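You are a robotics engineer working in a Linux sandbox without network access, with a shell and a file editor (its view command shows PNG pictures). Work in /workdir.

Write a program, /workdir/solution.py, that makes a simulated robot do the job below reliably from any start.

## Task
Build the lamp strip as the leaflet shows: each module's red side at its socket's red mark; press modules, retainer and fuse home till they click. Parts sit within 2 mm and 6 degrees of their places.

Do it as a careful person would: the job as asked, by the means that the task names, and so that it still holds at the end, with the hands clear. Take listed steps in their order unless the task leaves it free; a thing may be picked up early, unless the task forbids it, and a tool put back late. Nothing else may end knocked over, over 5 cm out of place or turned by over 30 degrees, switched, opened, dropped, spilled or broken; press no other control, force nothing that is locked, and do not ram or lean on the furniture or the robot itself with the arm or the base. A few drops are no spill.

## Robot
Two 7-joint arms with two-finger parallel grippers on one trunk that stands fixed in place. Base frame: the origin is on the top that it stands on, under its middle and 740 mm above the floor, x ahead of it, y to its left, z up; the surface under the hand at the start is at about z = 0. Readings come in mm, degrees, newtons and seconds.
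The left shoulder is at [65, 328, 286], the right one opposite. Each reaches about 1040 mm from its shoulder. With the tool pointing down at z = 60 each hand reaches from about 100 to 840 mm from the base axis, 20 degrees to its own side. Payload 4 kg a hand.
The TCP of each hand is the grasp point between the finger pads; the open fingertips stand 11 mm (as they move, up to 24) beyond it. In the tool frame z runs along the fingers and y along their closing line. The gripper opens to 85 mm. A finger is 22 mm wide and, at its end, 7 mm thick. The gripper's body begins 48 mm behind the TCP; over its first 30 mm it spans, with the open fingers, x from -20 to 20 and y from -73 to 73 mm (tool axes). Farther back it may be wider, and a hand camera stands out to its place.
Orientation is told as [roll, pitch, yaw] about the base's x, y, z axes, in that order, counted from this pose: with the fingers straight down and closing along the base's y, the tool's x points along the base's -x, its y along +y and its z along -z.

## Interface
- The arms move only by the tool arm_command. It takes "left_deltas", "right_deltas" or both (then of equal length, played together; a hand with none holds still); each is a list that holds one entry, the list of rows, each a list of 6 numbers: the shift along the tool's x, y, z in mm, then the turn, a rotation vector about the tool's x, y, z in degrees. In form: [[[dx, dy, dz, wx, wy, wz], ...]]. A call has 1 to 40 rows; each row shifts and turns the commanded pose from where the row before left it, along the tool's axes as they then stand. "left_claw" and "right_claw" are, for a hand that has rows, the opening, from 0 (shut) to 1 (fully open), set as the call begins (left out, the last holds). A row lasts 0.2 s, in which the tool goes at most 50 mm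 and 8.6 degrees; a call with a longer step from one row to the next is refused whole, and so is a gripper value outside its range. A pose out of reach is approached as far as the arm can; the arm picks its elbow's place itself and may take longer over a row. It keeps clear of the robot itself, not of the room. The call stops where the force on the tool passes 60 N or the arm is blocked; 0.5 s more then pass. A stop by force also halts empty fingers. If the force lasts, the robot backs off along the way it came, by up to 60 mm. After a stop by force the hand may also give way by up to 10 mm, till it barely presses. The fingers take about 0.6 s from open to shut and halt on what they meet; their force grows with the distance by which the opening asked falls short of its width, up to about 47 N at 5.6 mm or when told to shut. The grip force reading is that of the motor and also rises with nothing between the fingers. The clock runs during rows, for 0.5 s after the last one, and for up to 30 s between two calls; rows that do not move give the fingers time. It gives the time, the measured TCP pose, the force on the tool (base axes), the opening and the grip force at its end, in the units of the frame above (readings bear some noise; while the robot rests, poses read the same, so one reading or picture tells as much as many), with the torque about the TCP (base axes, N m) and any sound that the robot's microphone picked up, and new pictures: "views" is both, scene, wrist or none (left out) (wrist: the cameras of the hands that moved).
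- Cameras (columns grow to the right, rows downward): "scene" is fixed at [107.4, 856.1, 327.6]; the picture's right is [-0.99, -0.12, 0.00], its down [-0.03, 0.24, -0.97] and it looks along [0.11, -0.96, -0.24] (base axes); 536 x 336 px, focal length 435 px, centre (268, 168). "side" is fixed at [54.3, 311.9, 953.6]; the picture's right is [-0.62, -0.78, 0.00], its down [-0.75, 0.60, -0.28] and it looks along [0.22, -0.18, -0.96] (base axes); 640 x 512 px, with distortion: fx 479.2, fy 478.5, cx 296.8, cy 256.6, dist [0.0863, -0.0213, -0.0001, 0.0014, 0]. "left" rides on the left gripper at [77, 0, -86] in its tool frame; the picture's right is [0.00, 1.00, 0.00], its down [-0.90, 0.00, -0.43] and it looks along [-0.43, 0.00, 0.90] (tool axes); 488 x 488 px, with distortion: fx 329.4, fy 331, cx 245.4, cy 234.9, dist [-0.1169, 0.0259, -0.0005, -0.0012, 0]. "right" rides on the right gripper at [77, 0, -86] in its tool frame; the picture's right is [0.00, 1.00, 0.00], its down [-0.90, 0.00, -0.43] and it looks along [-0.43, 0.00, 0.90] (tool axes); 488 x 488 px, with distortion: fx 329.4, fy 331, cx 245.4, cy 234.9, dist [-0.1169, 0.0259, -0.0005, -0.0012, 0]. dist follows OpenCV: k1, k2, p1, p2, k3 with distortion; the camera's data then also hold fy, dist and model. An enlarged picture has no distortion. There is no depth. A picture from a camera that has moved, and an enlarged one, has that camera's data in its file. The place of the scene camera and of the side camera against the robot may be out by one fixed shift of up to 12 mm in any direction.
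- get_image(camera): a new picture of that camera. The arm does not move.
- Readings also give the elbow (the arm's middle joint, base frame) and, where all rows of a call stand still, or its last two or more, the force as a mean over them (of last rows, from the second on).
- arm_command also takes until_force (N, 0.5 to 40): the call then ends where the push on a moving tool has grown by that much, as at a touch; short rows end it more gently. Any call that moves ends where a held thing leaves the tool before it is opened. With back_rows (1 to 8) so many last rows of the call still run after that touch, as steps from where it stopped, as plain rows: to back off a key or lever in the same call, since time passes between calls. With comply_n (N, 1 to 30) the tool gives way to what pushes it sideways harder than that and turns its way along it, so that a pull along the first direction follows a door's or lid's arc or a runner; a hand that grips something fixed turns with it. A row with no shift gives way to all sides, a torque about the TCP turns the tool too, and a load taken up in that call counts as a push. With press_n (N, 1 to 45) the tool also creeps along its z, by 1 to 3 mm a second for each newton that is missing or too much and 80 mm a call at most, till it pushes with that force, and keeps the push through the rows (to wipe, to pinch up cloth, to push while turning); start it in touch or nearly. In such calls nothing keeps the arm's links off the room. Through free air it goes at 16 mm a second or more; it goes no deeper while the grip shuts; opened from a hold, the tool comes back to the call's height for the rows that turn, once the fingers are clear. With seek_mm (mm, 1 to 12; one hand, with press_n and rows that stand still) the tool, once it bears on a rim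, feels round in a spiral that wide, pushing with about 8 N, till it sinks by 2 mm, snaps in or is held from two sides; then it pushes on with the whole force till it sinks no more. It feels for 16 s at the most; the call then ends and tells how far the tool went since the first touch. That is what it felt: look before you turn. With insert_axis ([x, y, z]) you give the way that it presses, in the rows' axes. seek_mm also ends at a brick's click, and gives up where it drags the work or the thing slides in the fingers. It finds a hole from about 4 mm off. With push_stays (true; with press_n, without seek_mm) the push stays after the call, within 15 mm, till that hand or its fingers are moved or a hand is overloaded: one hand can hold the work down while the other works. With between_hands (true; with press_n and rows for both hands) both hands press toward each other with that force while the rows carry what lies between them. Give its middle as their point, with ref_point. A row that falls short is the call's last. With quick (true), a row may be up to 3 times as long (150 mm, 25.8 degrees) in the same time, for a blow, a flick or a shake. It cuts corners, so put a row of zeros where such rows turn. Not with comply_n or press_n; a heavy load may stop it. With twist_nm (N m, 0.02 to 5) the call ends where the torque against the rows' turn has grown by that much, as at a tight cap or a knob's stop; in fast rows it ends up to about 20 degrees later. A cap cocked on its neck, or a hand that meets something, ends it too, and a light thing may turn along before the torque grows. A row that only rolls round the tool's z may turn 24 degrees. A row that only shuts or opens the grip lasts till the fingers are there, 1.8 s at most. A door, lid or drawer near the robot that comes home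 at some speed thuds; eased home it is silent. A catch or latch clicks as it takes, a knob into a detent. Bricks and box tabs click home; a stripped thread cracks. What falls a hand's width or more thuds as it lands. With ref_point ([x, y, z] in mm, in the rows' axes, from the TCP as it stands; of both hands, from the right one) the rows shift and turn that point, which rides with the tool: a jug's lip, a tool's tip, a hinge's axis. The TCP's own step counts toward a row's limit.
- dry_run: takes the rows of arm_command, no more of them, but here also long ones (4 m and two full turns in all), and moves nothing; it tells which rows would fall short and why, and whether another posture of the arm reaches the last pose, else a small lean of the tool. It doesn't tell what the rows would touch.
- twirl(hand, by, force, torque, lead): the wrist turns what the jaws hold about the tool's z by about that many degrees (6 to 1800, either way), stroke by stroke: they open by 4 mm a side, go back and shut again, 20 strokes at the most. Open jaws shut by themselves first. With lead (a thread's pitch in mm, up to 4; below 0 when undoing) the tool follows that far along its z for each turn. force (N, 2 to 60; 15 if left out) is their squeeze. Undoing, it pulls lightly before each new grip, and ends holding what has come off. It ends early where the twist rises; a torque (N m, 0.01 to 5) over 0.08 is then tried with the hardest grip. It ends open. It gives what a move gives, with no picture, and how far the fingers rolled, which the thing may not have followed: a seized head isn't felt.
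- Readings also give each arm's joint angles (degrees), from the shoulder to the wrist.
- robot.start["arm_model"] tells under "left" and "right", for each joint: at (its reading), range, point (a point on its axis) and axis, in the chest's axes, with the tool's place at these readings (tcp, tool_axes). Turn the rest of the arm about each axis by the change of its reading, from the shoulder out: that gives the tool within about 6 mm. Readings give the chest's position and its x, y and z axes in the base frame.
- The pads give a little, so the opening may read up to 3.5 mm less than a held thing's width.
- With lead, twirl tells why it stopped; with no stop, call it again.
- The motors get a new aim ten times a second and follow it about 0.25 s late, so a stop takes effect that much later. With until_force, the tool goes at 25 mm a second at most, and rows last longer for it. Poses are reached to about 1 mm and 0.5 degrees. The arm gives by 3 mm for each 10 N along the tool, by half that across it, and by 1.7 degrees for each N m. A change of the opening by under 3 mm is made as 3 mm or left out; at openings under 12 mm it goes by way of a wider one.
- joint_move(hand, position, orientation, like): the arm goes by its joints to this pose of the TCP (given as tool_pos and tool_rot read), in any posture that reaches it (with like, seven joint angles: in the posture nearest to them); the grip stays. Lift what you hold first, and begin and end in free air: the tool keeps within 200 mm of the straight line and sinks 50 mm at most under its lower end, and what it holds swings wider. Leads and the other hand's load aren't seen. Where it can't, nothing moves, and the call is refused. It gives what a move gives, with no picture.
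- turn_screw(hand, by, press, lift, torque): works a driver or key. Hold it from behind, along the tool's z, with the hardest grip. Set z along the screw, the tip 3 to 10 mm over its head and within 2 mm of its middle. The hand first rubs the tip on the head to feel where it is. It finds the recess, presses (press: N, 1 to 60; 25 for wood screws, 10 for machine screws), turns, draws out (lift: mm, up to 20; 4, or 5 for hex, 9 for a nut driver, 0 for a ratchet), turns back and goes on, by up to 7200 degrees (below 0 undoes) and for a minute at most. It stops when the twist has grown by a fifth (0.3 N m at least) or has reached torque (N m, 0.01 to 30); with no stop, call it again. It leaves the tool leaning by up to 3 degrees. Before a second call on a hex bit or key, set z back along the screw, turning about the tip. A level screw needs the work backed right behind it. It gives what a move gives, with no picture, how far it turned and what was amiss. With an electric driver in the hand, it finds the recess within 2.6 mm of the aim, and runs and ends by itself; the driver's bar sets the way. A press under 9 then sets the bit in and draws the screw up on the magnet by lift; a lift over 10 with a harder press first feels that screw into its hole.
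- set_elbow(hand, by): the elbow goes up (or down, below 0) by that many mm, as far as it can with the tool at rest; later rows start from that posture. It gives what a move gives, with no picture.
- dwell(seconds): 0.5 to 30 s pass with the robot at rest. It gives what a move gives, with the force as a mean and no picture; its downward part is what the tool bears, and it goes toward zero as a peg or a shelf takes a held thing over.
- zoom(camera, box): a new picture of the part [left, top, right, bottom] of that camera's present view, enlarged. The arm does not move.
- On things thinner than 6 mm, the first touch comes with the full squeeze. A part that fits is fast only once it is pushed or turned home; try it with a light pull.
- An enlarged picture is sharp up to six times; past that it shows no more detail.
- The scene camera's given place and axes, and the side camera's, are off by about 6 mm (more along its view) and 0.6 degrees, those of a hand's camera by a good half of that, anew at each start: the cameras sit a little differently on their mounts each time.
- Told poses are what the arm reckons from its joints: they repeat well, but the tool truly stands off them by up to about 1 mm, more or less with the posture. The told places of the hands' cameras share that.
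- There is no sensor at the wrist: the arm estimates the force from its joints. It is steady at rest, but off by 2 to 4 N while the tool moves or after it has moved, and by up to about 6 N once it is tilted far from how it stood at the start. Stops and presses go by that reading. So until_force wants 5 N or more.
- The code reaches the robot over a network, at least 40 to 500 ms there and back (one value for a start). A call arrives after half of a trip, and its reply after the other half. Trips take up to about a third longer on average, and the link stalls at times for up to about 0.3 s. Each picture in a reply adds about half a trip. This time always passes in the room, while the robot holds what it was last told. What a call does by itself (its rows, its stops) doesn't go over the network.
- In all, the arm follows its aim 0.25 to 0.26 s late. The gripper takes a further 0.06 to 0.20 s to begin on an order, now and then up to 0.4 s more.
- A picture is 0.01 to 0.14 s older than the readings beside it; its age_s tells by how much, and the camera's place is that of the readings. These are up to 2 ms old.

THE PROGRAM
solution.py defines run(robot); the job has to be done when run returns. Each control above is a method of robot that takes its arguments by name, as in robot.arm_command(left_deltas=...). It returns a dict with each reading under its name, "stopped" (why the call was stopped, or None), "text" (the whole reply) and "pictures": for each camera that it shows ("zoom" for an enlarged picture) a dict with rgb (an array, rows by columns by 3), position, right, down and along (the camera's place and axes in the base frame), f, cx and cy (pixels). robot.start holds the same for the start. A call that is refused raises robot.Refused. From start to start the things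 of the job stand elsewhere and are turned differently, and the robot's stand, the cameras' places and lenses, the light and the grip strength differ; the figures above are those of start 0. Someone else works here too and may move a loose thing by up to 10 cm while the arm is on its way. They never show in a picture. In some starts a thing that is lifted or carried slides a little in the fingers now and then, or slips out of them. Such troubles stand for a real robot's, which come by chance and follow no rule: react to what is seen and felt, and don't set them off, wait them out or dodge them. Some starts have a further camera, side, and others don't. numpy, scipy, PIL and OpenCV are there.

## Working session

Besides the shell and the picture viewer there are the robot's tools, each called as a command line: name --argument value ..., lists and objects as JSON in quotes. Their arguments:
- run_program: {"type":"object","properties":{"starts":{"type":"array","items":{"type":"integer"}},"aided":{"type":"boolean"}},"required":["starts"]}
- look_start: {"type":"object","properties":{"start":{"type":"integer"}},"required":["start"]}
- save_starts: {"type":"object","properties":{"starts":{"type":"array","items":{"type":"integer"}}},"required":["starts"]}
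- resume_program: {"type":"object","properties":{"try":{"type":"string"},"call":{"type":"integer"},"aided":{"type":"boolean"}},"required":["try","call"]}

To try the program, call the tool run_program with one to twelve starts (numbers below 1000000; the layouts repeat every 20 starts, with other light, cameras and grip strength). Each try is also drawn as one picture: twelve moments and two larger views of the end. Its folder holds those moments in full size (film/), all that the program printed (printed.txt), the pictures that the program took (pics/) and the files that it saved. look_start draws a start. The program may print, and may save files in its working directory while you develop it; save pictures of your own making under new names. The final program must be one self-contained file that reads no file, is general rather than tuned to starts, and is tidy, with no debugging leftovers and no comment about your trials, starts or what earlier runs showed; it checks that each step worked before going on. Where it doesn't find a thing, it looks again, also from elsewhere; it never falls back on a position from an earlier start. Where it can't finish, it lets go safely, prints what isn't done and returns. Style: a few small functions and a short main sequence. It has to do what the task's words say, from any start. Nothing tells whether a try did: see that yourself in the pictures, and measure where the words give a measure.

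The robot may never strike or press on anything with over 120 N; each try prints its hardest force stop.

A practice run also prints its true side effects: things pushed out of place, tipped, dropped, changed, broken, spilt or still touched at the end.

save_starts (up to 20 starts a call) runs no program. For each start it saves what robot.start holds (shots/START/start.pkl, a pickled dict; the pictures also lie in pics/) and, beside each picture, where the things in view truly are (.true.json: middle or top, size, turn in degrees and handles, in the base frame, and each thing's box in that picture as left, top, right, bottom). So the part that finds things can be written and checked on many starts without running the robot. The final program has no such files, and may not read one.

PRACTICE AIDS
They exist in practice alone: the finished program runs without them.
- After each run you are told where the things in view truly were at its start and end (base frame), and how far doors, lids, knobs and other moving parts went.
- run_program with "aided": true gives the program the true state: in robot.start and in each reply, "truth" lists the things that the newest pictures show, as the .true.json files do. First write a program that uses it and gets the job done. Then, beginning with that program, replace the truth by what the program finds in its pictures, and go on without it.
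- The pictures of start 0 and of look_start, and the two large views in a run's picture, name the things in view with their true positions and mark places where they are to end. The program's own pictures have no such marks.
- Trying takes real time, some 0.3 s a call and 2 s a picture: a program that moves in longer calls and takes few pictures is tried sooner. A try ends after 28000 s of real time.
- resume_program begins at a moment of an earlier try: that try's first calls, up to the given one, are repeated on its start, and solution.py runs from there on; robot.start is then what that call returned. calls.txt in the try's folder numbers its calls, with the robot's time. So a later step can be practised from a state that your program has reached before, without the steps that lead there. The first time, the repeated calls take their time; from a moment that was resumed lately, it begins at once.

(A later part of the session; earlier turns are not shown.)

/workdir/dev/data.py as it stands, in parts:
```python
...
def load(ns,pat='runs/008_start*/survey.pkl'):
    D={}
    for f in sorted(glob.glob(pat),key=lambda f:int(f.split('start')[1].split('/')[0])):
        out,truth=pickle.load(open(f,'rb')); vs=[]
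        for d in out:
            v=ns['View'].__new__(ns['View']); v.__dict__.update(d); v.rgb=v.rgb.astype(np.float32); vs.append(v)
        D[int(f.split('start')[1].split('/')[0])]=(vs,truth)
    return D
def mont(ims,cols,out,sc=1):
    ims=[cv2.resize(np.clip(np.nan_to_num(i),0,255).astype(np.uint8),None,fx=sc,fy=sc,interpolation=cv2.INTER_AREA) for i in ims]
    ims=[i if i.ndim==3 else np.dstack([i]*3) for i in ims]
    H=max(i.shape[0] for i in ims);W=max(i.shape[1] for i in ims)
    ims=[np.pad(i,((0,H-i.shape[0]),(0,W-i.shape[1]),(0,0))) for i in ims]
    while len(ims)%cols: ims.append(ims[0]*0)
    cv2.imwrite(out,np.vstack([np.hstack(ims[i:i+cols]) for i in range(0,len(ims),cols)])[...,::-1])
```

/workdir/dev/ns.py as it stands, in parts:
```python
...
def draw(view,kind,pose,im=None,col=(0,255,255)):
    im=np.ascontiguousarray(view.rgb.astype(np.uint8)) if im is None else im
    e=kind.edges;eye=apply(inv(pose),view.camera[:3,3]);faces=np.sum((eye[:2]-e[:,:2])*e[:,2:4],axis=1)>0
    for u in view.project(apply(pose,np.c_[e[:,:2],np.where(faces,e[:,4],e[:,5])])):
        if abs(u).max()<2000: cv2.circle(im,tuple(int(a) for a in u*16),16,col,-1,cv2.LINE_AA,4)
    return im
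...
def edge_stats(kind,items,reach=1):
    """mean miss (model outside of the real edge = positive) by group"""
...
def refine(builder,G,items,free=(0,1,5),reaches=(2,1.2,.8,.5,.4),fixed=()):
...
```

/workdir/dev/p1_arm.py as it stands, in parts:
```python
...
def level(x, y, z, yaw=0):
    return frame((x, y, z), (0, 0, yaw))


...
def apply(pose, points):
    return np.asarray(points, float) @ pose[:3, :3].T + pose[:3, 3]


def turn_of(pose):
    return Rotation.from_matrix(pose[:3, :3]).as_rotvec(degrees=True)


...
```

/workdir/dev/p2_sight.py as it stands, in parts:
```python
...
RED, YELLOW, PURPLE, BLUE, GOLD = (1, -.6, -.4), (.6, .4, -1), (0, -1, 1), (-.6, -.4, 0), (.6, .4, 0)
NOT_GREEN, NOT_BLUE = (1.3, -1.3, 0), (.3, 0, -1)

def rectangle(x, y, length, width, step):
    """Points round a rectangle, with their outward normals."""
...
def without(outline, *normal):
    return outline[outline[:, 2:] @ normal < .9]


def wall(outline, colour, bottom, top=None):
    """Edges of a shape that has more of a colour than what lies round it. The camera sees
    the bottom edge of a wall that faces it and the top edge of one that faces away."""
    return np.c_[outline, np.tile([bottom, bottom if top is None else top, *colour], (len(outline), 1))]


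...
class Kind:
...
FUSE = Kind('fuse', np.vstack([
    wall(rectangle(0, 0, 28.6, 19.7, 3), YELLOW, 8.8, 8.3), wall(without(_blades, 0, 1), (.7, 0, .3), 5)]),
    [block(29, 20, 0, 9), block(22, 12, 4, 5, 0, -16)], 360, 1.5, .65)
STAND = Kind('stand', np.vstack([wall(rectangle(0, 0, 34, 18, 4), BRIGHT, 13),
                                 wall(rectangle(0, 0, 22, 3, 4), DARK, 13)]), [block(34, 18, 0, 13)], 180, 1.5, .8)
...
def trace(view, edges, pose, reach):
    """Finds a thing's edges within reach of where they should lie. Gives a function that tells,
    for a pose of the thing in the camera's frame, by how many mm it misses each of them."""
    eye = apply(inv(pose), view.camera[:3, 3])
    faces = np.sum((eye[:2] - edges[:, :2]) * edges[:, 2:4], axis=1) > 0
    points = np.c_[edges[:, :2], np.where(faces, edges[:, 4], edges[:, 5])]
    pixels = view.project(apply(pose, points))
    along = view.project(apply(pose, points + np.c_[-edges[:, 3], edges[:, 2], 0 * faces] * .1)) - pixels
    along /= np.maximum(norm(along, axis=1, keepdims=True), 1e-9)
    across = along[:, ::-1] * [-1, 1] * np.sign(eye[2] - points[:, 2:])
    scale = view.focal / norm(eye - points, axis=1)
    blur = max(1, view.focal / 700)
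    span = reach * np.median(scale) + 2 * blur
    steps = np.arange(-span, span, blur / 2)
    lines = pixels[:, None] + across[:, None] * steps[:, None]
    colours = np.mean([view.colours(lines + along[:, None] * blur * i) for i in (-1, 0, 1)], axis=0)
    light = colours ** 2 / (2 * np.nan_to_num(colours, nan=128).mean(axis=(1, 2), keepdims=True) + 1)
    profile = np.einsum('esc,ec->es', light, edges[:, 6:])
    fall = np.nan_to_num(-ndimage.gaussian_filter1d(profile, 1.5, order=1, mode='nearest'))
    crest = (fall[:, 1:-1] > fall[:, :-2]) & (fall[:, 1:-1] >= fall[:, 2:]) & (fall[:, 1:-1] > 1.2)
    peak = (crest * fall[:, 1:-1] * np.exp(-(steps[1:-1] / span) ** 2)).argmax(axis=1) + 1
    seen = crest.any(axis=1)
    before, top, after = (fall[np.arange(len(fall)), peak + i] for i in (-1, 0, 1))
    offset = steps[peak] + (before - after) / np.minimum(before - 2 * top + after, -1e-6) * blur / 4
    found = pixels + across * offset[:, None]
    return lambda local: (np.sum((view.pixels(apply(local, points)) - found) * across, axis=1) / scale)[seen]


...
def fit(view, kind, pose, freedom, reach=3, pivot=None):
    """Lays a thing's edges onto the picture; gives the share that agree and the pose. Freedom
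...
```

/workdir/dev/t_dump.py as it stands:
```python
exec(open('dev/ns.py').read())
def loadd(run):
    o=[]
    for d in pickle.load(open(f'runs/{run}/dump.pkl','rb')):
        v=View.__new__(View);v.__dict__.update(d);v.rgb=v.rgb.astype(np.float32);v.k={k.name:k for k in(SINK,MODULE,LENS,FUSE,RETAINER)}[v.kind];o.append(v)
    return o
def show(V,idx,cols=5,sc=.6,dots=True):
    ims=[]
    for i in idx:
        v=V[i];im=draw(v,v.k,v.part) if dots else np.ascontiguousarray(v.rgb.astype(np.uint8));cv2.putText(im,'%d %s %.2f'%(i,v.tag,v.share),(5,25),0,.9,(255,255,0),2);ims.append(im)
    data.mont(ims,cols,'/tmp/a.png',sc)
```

```bash
cd /workdir
python3 - <<'E'
import re
s=open('dev/p2_sight.py').read()
s=s.replace("""NOT_GREEN, NOT_BLUE = (1.3, -1.3, 0), (.3, 0, -1)""","""NOT_GREEN, NOT_BLUE, UNLIKE = (1.3, -1.3, 0), (.3, 0, -1), (0, 0, 0)""")
s=s.replace("""    profile = np.einsum('esc,ec->es', light, edges[:, 6:])
    fall = np.nan_to_num(-ndimage.gaussian_filter1d(profile, 1.5, order=1, mode='nearest'))
""","""    falls = np.nan_to_num(-ndimage.gaussian_filter1d(light, 1.5, axis=1, order=1, mode='nearest'))
    fall = np.where(edges[:, 6:].any(axis=1)[:, None], np.einsum('esc,ec->es', falls, edges[:, 6:]), norm(falls, axis=2) / 2)
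""")
s=s.replace("""STAND = Kind(""","""HELD_FUSE = replace(FUSE, sure=.5, edges=np.vstack([      # the blades mirror whatever they face
    wall(rectangle(0, 0, 28.6, 19.7, 2), YELLOW, 8.8, 8.3), wall(without(_blades, 0, 1), UNLIKE, 5)]))
STAND = Kind(""")
open('dev/p2_sight.py','w').write(s)
E
cat > /tmp/t.py <<'E'
exec(open('dev/t_dump.py').read())
def build(L=28.6,W=19.7,zs=8.8,zb=8.3,ze=1,yb=9.85,ye=9.85,bx=7,bw=7.8,by=21.85):
    r=rectangle(0,(ye-yb)/2,L,ye+yb,2);b=np.vstack([rectangle(x,-(by+10.5)/2,bw,by-10.5,2) for x in(-bx,bx)])
    return np.vstack([wall(r[r[:,2]!=0],YELLOW,zs),wall(r[r[:,3]<0],YELLOW,zb),wall(r[r[:,3]>0],YELLOW,ze,zb),wall(without(b,0,1),UNLIKE,5)])
K=replace(FUSE,edges=build())
items=[]
for r in('011_start0','011_start3'):
    V=[v for v in loadd(r) if v.kind=='fuse']
    for v in V:
        if v.tag=='grip': g=inv(v.tool)@v.before; print('cam in fuse',apply(inv(v.before),v.camera[:3,3]))
        if v.tag=='after':continue
        P=v.tool@g;pads=v.tool@level(0,0,19)
        o=[]
        for fr in((3,1,3,.3,.5,.3),(3,1,3,1,3,1)):
            sh,Q=fit(v,K,P,fr,1.5,pads);o+=[round(sh,2),(inv(P)@Q)[:3,3],turn_of(inv(P)@Q)]
        print(*o);items.append((v,P))
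ims=[draw(v,K,P) for v,P in items];data.mont([ims[i] for i in(0,2,3,7,9,11)],3,'/tmp/a.png',.9)
edge_stats(K,items[:8],1)
E
python3 /tmp/t.py
```

```text
cam in fuse [  1.01  16.86 138.11]
0.76 [ 0.83 -0.85 -2.97] [-0.31  0.03 -0.03] 0.8 [ 0.86 -0.91 -2.98] [-1.54  0.5  -0.23]
0.71 [ 0.79 -0.59 -1.94] [-0.13  0.02 -0.03] 0.79 [ 0.94 -0.42 -1.34] [-0.08  0.64 -0.69]
0.7 [0.73 0.07 0.85] [ 0.16 -0.01  0.06] 0.7 [0.7  0.1  0.76] [ 0.83 -0.22  0.23]
0.71 [0.72 0.06 0.5 ] [ 0.25 -0.    0.06] 0.71 [0.69 0.11 0.52] [ 1.22 -0.09  0.17]
0.72 [0.75 0.09 0.79] [ 0.19 -0.    0.1 ] 0.71 [0.65 0.12 0.78] [ 1.05 -0.26  0.41]
0.65 [0.69 0.06 0.42] [ 0.29 -0.01  0.06] 0.68 [0.68 0.11 0.45] [ 1.53 -0.17  0.16]
0.71 [0.73 0.05 0.21] [0.28 0.   0.08] 0.72 [0.69 0.1  0.27] [ 1.41 -0.08  0.2 ]
0.64 [0.69 0.11 1.36] [-0.07 -0.01  0.03] 0.62 [ 0.52 -0.24  2.84] [-5.48 -0.14  0.09]
0.14 [-1.3  -0.89  3.62] [0.   0.03 0.08] 0.14 [-0.78 -1.4   1.86] [-0.36  0.14  0.47]
cam in fuse [  0.91  78.02 113.03]
0.76 [-0.21  1.29  2.01] [-0.46  0.02 -0.02] 0.75 [-0.19  0.45  0.89] [-1.78  0.28 -0.23]
0.74 [-0.15  1.54  2.37] [-0.32  0.01 -0.02] 0.75 [-0.08  0.74  1.31] [-1.43  0.44 -0.38]
cam in fuse [  1.51  49.92 131.02]
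0.75 [ 0.4  -0.04 -0.35] [ 0.09 -0.01  0.  ] 0.75 [ 0.44  0.03 -0.2 ] [ 0.38  0.12 -0.12]
0.75 [ 0.4  -0.   -0.26] [0.03 0.01 0.04] 0.78 [ 0.47 -0.04 -0.32] [ 0.02  0.43 -0.24]
(1.0, 8.3, 0.6, 0.4, -1.0) 0.0 1.0 faces n=112 seen 1.00 med -0.04 mad 0.04
(5.0, 5.0, 0.0, 0.0, 0.0) -1.0 0.0  n=96 seen 1.00 med 0.69 mad 0.08
(5.0, 5.0, 0.0, 0.0, 0.0) 0.0 -1.0  n=64 seen 1.00 med -0.02 mad 0.05
(5.0, 5.0, 0.0, 0.0, 0.0) 1.0 0.0  n=96 seen 1.00 med -0.85 mad 0.11
(8.3, 8.3, 0.6, 0.4, -1.0) 0.0 -1.0  n=112 seen 0.99 med -0.13 mad 0.05
(8.8, 8.8, 0.6, 0.4, -1.0) -1.0 0.0  n=80 seen 0.47 med 0.20 mad 1.02
(8.8, 8.8, 0.6, 0.4, -1.0) 1.0 0.0  n=80 seen 0.91 med 0.34 mad 0.13
```

View /tmp/a.png

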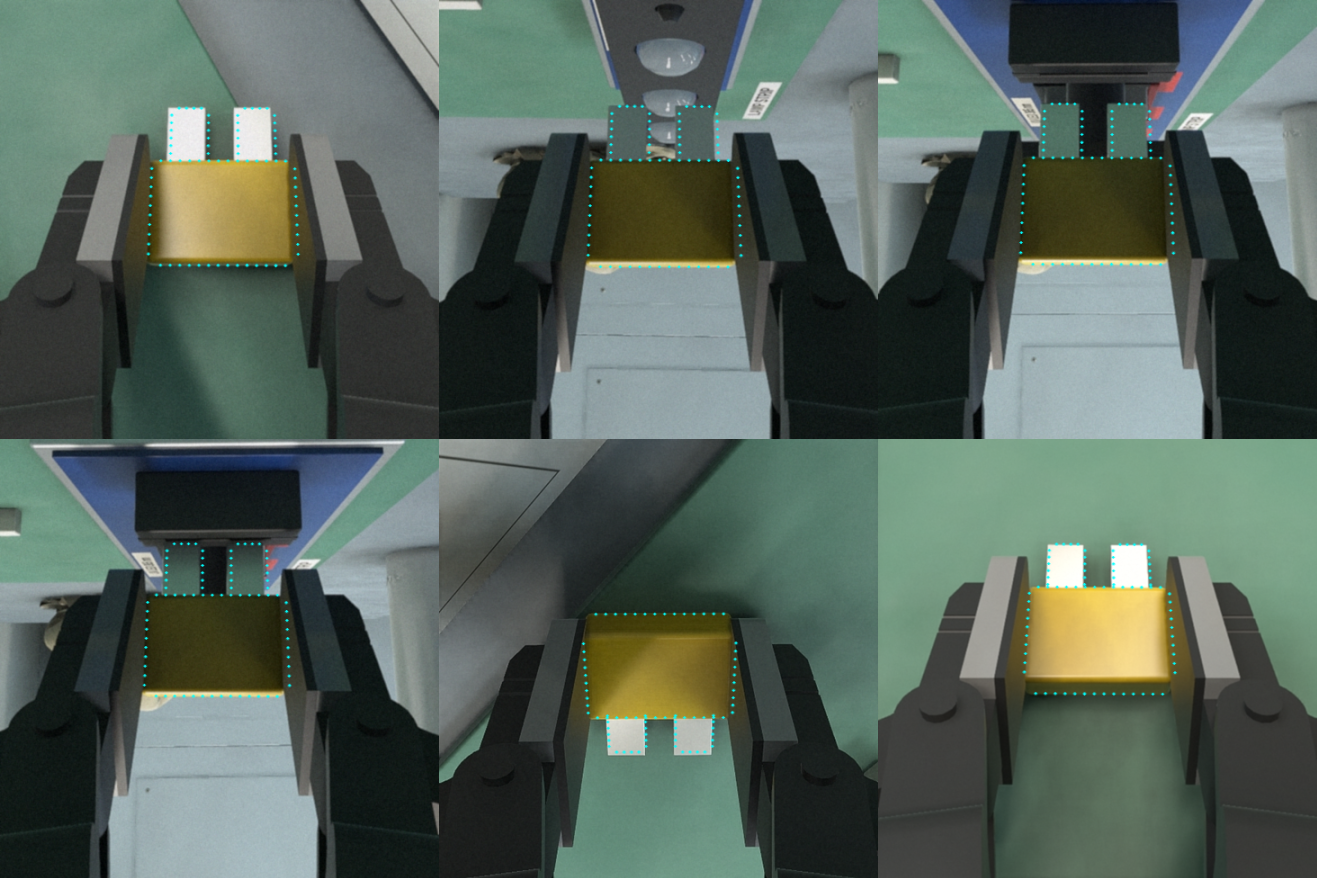

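```bash
cd /workdir; cat > /tmp/t.py <<'E'
exec(open('dev/t_dump.py').read())
def build(L=26,zb=8.3,ze=1,yb=9.85,ye=9.85,bx=7,bw=7.8,by=21.85):
    r=rectangle(0,(ye-yb)/2,L,ye+yb,3);b=np.vstack([rectangle(x,-(by+10.5)/2,bw,by-10.5,2) for x in(-bx,bx)])
    return np.vstack([wall(r[r[:,3]<0],YELLOW,ze,zb),wall(r[r[:,3]>0],YELLOW,ze,zb),wall(without(b,0,1),UNLIKE,5)])
items=[]
for r in('011_start0','011_start3'):
    V=[v for v in loadd(r) if v.kind=='fuse']
    for v in V:
        if v.tag=='grip': g=inv(v.tool)@v.before
        if v.tag!='after': items.append((v,v.tool@g))
items=items[:7]+items[11:]
G,_=refine(build,dict(L=26,zb=8.3,ze=1,yb=9.85,ye=9.85,bx=7,bw=7.8,by=21.85),items,free=(0,1,5),fixed=('L','zb','ze','yb'))
for K in (replace(FUSE,edges=build()),replace(FUSE,edges=build(**G))):
    for v,P in items:
        pads=v.tool@level(0,0,19)
        o=[]
        for fr in((3,1,3,.3,.5,.3),(3,1,3,1,3,1)):
            sh,Q=fit(v,K,P@level(0,0,-2),fr,1.5,pads);o+=[round(sh,2),(inv(P)@Q)[:3,3],turn_of(inv(P)@Q)]
        print(*o)
    print()
E
python3 /tmp/t.py
```

```text
Traceback (most recent call last):
  File "/tmp/t.py", line 12, in <module>
    G,_=refine(build,dict(L=26,zb=8.3,ze=1,yb=9.85,ye=9.85,bx=7,bw=7.8,by=21.85),items,free=(0,1,5),fixed=('L','zb','ze','yb'))
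        ~~~~~~^^^^^^^^^^^^^^^^^^^^^^^^^^^^^^^^^^^^^^^^^^^^^^^^^^^^^^^^^^^^^^^^^^^^^^^^^^^^^^^^^^^^^^^^^^^^^^^^^^^^^^^^^^^^^^^^^
  File "<string>", line 50, in refine
  File "<string>", line 47, in res
ValueError: operands could not be broadcast together with shapes (50,) (54,) (54,) 
```

```bash
cd /workdir; sed -i 's/bw,by-10.5,2) for/bw,by-10.5,1.8) for/; s/L,ye+yb,3)/L,ye+yb,2.9)/' /tmp/t.py; python3 /tmp/t.py 2>&1 | tail -25
```

```text
    return func(*args, **kwargs)
    result = trf(vector_fun.fun, vector_fun.jac, x0, f0, J0, lb, ub, ftol, xtol,
                 gtol, max_nfev, x_scale, loss_function, tr_solver,
                 tr_options.copy(), verbose, callback=callback_wrapped)
    return trf_no_bounds(
        fun, jac, x0, f0, J0, ftol, xtol, gtol, max_nfev, x_scale,
        loss_function, tr_solver, tr_options, verbose, callback=callback)
    f_new = fun(x_new)
    self._update_fun()
    ~~~~~~~~~~~~~~~~^^
    self.f = self.fun_wrapped(xp_copy(self.x))
             ~~~~~~~~~~~~~~~~^^^^^^^^^^^^^^^^^
    return np.atleast_1d(self.fun(x))
                         ~~~~~~~~^^^
    return self.f(x, *self.args, **self.kwargs)
           ~~~~~~^^^^^^^^^^^^^^^^^^^^^^^^^^^^^^
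  File "<string>", line 47, in res
ValueError: operands could not be broadcast together with shapes (50,) (54,) (54,) 
```

```bash
cd /workdir; python3 - <<'E'
s=open('/tmp/t.py').read()
s=s.replace("np.vstack([rectangle(x,-(by+10.5)/2,bw,by-10.5,1.8) for x in(-bx,bx)])","np.vstack([rectangle(0,0,8,12,2)*[bw/8,(by-10.5)/12,1,1]+[x,-(by+10.5)/2,0,0] for x in(-bx,bx)])")
s=s.replace("ye+yb,2.9)","ye+yb,3)").replace("L=26","L=27")
open('/tmp/t.py','w').write(s)
E
python3 /tmp/t.py 2>&1 | tail -22
```

```text
{'L': 27, 'zb': 8.3, 'ze': 1, 'yb': 9.85, 'ye': 9.99, 'bx': 6.94, 'bw': 7.87, 'by': 21.72} median 0.046
1.0 [ 0.78 -0.8  -2.6 ] [-0.23 -0.    0.03] 1.0 [ 0.76 -0.87 -2.75] [-1.61 -0.05  0.12]
0.94 [ 0.76 -0.3  -0.88] [ 0.03 -0.01  0.02] 0.92 [ 0.75 -0.27 -0.8 ] [ 0.23 -0.14  0.08]
0.94 [0.74 0.06 0.69] [ 0.12 -0.01  0.05] 0.94 [0.71 0.1  0.73] [ 0.86 -0.12  0.18]
0.94 [0.72 0.05 0.31] [ 0.18 -0.    0.06] 0.94 [0.68 0.1  0.44] [ 1.12 -0.1   0.2 ]
0.94 [0.76 0.08 0.69] [0.15 0.   0.06] 0.98 [ 0.7  -0.36 -1.31] [-5.23 -0.05  0.2 ]
0.9 [0.71 0.02 0.17] [ 0.22 -0.01  0.02] 0.9 [0.7  0.09 0.32] [ 1.4  -0.18  0.11]
0.94 [ 0.74  0.02 -0.03] [ 0.19 -0.    0.06] 0.94 [0.7  0.08 0.15] [ 1.26 -0.11  0.18]
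1.0 [ 0.4  -0.03 -0.34] [ 0.1  -0.01  0.01] 1.0 [ 0.39  0.07 -0.11] [ 0.52 -0.07  0.06]
1.0 [ 0.4   0.01 -0.22] [0.05 0.   0.04] 1.0 [ 0.38  0.07 -0.1 ] [ 0.28 -0.05  0.13]

0.98 [ 0.77 -0.92 -2.56] [-0.27 -0.01  0.02] 1.0 [ 0.75 -1.03 -2.83] [-2.76 -0.05  0.13]
0.92 [ 0.76 -0.36 -0.74] [-0.13 -0.01  0.04] 0.94 [ 0.75 -0.42 -0.91] [-0.82 -0.15  0.11]
0.94 [ 0.74 -0.06  0.54] [-0.03 -0.01  0.05] 0.94 [ 0.71 -0.07  0.55] [-0.22 -0.12  0.16]
0.96 [ 0.75 -0.07  0.22] [0.01 0.   0.07] 0.94 [ 0.71 -0.07  0.22] [ 0.08 -0.07  0.2 ]
0.94 [ 0.76 -0.04  0.62] [-0.01  0.    0.06] 0.94 [ 0.73 -0.05  0.6 ] [-0.04 -0.04  0.18]
0.92 [ 0.75 -0.1   0.06] [ 0.07 -0.01  0.04] 0.92 [ 0.74 -0.08  0.09] [ 0.38 -0.15  0.12]
0.94 [ 0.74 -0.1  -0.09] [ 0.05 -0.    0.07] 0.94 [ 0.71 -0.09 -0.07] [ 0.25 -0.1   0.19]
1.0 [ 0.4  -0.16 -0.4 ] [-0.02 -0.    0.01] 1.0 [ 0.39 -0.17 -0.44] [-0.08 -0.07  0.06]
1.0 [ 0.4  -0.12 -0.31] [-0.08  0.01  0.04] 1.0 [ 0.38 -0.19 -0.45] [-0.36 -0.04  0.13]
```

```bash
cd /workdir; df -h . | tail -1; grep -h -E "touch height|press height|  after" runs/011_start[0134]/printed.txt runs/009_start7/printed.txt | cut -c1-70 | paste - - - | head -30; python3 - <<'E'
import json,glob,collections
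D=collections.defaultdict(list)
for s in range(20):
    seen={}
    for f in glob.glob(f'shots/{s}/**/*.true.json',recursive=True):
        t=json.load(open(f))
        for th in (t if isinstance(t,list) else t.get('things',[])):
            seen[th['name']]=th
    for n,th in seen.items():
        if not any(k in n for k in('module','lens','fuse','sink','leaflet','kit')): print(s,{k:v for k,v in th.items() if k not in('box','handles')})
E
```

```text
/dev/vda        252G  2.4G   79G   3% /
   touch height -0.6 [-1.7, 1.8, 0.9] 30.0	   press height -0.6 [-6.4, 9.4, 44.6] 30.0	  after 0.93 [ 0.02 -0.3  -0.2 ] [-0.1 -0.3 -0. ]
   touch height 1.2 [-1.5, 1.2, 0.9] 30.0	   press height 0.2 [-5.0, 6.5, 46.9] 30.0	  after 0.8 [-0.96 -0.68  0.39] [ 0.3 -0.1 -0.2]
   touch height 0.3 [-0.9, 0.1, 2.6] 30.0	   press height -0.7 [-4.8, -15.5, 44.9] 30.0	  after 0.96 [ 0.12 -0.77  0.19] [0.3 0.2 0.1]
   touch height 2.0 [-0.4, 1.9, 1.1] 21.2	  after 0.86 [-0.15  0.26  0.88] [-1.1  4.1 -0. ]	   touch height 2.2 [-2.1, 0.5, 5.5] 21.6
  after 0.81 [0.25 0.43 1.42] [-3.8  1.2 -0.1]	   touch height 2.4 [-0.2, -0.1, 1.0] 21.2	  after 0.86 [0.11 0.01 1.25] [ 3.8 -2.2  0. ]
   touch height 1.1 [-1.6, 1.0, 0.5] 39.9	   press height -0.9 [-4.8, -13.8, 44.7] 39.9	  after 0.35 [-1.44  0.25  0.38] [ 0.5  1.2 -0. ]
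   touch height 13.2 [-1.1, -1.6, 2.7] 28.8	   press height -2.8 [-1.7, -12.4, 39.7] 28.8	  after 0.2 [-1.07 -2.21  1.85] [-1.4 -0.6 -0.1]
   touch height 1.1 [1.1, 1.1, 4.7] 30.0	   press height -0.8 [-4.2, 7.4, 45.9] 30.0	  after 0.96 [ 0.02 -0.28  0.24] [ 0.1 -0.3 -0.2]
   touch height 1.6 [-0.8, 1.4, 1.7] 30.0	   press height -1.7 [-6.7, -15.4, 45.5] 30.0	  after 0.96 [ 0.62 -0.43  0.56] [0.  0.2 0.3]
   touch height 0.7 [0.8, 2.6, 5.4] 30.0	   press height -0.4 [-6.5, 11.7, 44.9] 30.0	  after 0.91 [-0.35 -0.94 -0.01] [ 0.2 -0.3 -0.2]
   touch height 0.9 [0.8, -0.4, 6.0] 30.0	   press height -0.4 [-2.0, -11.3, 44.9] 30.0	  after 1.0 [ 0.97 -1.41  0.92] [-0.2 -0.  -0.1]
   touch height 0.7 [2.3, -1.6, 5.0] 30.0	   press height -0.2 [-5.4, -15.5, 44.1] 30.0	  after 0.9 [ 0.85 -0.85  0.24] [ 0.7 -0.5 -0.1]
   touch height 0.8 [-0.2, -1.4, 7.4] 21.6	  after 0.58 [1.23 0.42 4.26] [-3.8  2.5  0.1]	   touch height 2.6 [-0.9, 0.5, 2.0] 21.2
  after 0.75 [ 0.66 -0.11  2.28] [-0.   3.3 -0. ]	   touch height 1.4 [0.5, 3.2, 8.4] 22.1	  after 0.89 [ 0.45  0.6  -0.07] [-0.5 -0.1  0. ]
   touch height 2.1 [1.3, 2.1, 2.1] 39.9	   press height -1.2 [-7.5, 7.9, 43.5] 39.9	  after 0.62 [0.31 0.63 1.05] [-0.2  0.2 -0.1]
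  after 0.9 [-0.39 -0.52  0.07] [ 0.1 -0.3 -0.2]	  after 0.93 [-0.61 -0.55  0.38] [ 0.2 -0.5 -0.1]	  after 0.97 [ 0.18 -0.14  0.59] [0.4 0.3 0.2]
  after 0.81 [0.14 0.02 0.28] [-0.2  0.1  0. ]	  after 0.72 [-0.42 -0.28  0.37] [-1.4  0.5  0. ]	  after 0.33 [-2.  -0.9  1.4] [-0.7  0.4  0. ]
0 {'name': 'beige work t-shirt', 'centre': [325.0, 686.0, 41.0], 'corners': [[465.0, 684.0, 2.0], [330.0, 805.0, 7.0], [185.0, 728.0, 13.0], [311.0, 573.0, 29.0]], 'top_z': 141.0, 'own_corners': [[189.0, 730.0, 2.0], [325.0, 705.0, 1.0], [239.0, 609.0, 3.0], [255.0, 765.0, 1.0]], 'lies_open': 0.13, 'neck': [464.0, 677.0, 9.0]}
1 {'name': 'beige work t-shirt', 'centre': [375.0, 736.0, 41.0], 'corners': [[516.0, 734.0, 2.0], [380.0, 855.0, 7.0], [235.0, 778.0, 13.0], [361.0, 623.0, 29.0]], 'top_z': 141.0, 'own_corners': [[239.0, 780.0, 2.0], [375.0, 755.0, 1.0], [289.0, 659.0, 3.0], [305.0, 815.0, 1.0]], 'lies_open': 0.13, 'neck': [515.0, 727.0, 9.0]}
3 {'name': 'beige work t-shirt', 'centre': [375.0, 636.0, 41.0], 'corners': [[516.0, 634.0, 2.0], [380.0, 755.0, 7.0], [235.0, 678.0, 13.0], [361.0, 523.0, 29.0]], 'top_z': 141.0, 'own_corners': [[239.0, 680.0, 2.0], [375.0, 655.0, 1.0], [289.0, 559.0, 3.0], [305.0, 715.0, 1.0]], 'lies_open': 0.13, 'neck': [515.0, 627.0, 9.0]}
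6 {'name': 'beige work t-shirt', 'centre': [375.0, 686.0, 41.0], 'corners': [[516.0, 684.0, 2.0], [380.0, 805.0, 7.0], [235.0, 728.0, 13.0], [361.0, 573.0, 29.0]], 'top_z': 141.0, 'own_corners': [[239.0, 730.0, 2.0], [375.0, 705.0, 1.0], [289.0, 609.0, 3.0], [305.0, 765.0, 1.0]], 'lies_open': 0.13, 'neck': [515.0, 677.0, 9.0]}
7 {'name': 'beige work t-shirt', 'centre': [325.0, 686.0, 41.0], 'corners': [[466.0, 684.0, 2.0], [330.0, 805.0, 7.0], [185.0, 728.0, 13.0], [311.0, 573.0, 29.0]], 'top_z': 141.0, 'own_corners': [[189.0, 730.0, 2.0], [325.0, 705.0, 1.0], [239.0, 609.0, 3.0], [255.0, 765.0, 1.0]], 'lies_open': 0.13, 'neck': [465.0, 677.0, 9.0]}
11 {'name': 'beige work t-shirt', 'centre': [375.0, 636.0, 41.0], 'corners': [[515.0, 634.0, 2.0], [380.0, 755.0, 7.0], [235.0, 678.0, 13.0], [361.0, 523.0, 29.0]], 'top_z': 141.0, 'own_corners': [[239.0, 680.0, 2.0], [375.0, 655.0, 1.0], [289.0, 559.0, 3.0], [305.0, 715.0, 1.0]], 'lies_open': 0.13, 'neck': [514.0, 627.0, 9.0]}
14 {'name': 'beige work t-shirt', 'centre': [325.0, 736.0, 41.0], 'corners': [[465.0, 734.0, 2.0], [330.0, 855.0, 7.0], [185.0, 778.0, 13.0], [311.0, 623.0, 29.0]], 'top_z': 141.0, 'own_corners': [[189.0, 780.0, 2.0], [325.0, 755.0, 1.0], [239.0, 659.0, 3.0], [255.0, 815.0, 1.0]], 'lies_open': 0.13, 'neck': [464.0, 727.0, 9.0]}
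15 {'name': 'beige work t-shirt', 'centre': [325.0, 736.0, 41.0], 'corners': [[465.0, 734.0, 2.0], [330.0, 855.0, 7.0], [185.0, 778.0, 13.0], [311.0, 623.0, 29.0]], 'top_z': 141.0, 'own_corners': [[189.0, 780.0, 2.0], [325.0, 755.0, 1.0], [239.0, 659.0, 3.0], [255.0, 815.0, 1.0]], 'lies_open': 0.13, 'neck': [464.0, 727.0, 9.0]}
16 {'name': 'beige work t-shirt', 'centre': [325.0, 586.0, 41.0], 'corners': [[465.0, 584.0, 2.0], [330.0, 705.0, 7.0], [185.0, 628.0, 13.0], [311.0, 473.0, 29.0]], 'top_z': 141.0, 'own_corners': [[189.0, 630.0, 2.0], [325.0, 605.0, 1.0], [239.0, 509.0, 3.0], [255.0, 665.0, 1.0]], 'lies_open': 0.13, 'neck': [464.0, 577.0, 9.0]}
19 {'name': 'beige work t-shirt', 'centre': [325.0, 736.0, 41.0], 'corners': [[466.0, 734.0, 2.0], [330.0, 855.0, 7.0], [185.0, 778.0, 13.0], [311.0, 623.0, 29.0]], 'top_z': 141.0, 'own_corners': [[189.0, 780.0, 2.0], [325.0, 755.0, 1.0], [239.0, 659.0, 3.0], [255.0, 815.0, 1.0]], 'lies_open': 0.13, 'neck': [465.0, 727.0, 9.0]}
```

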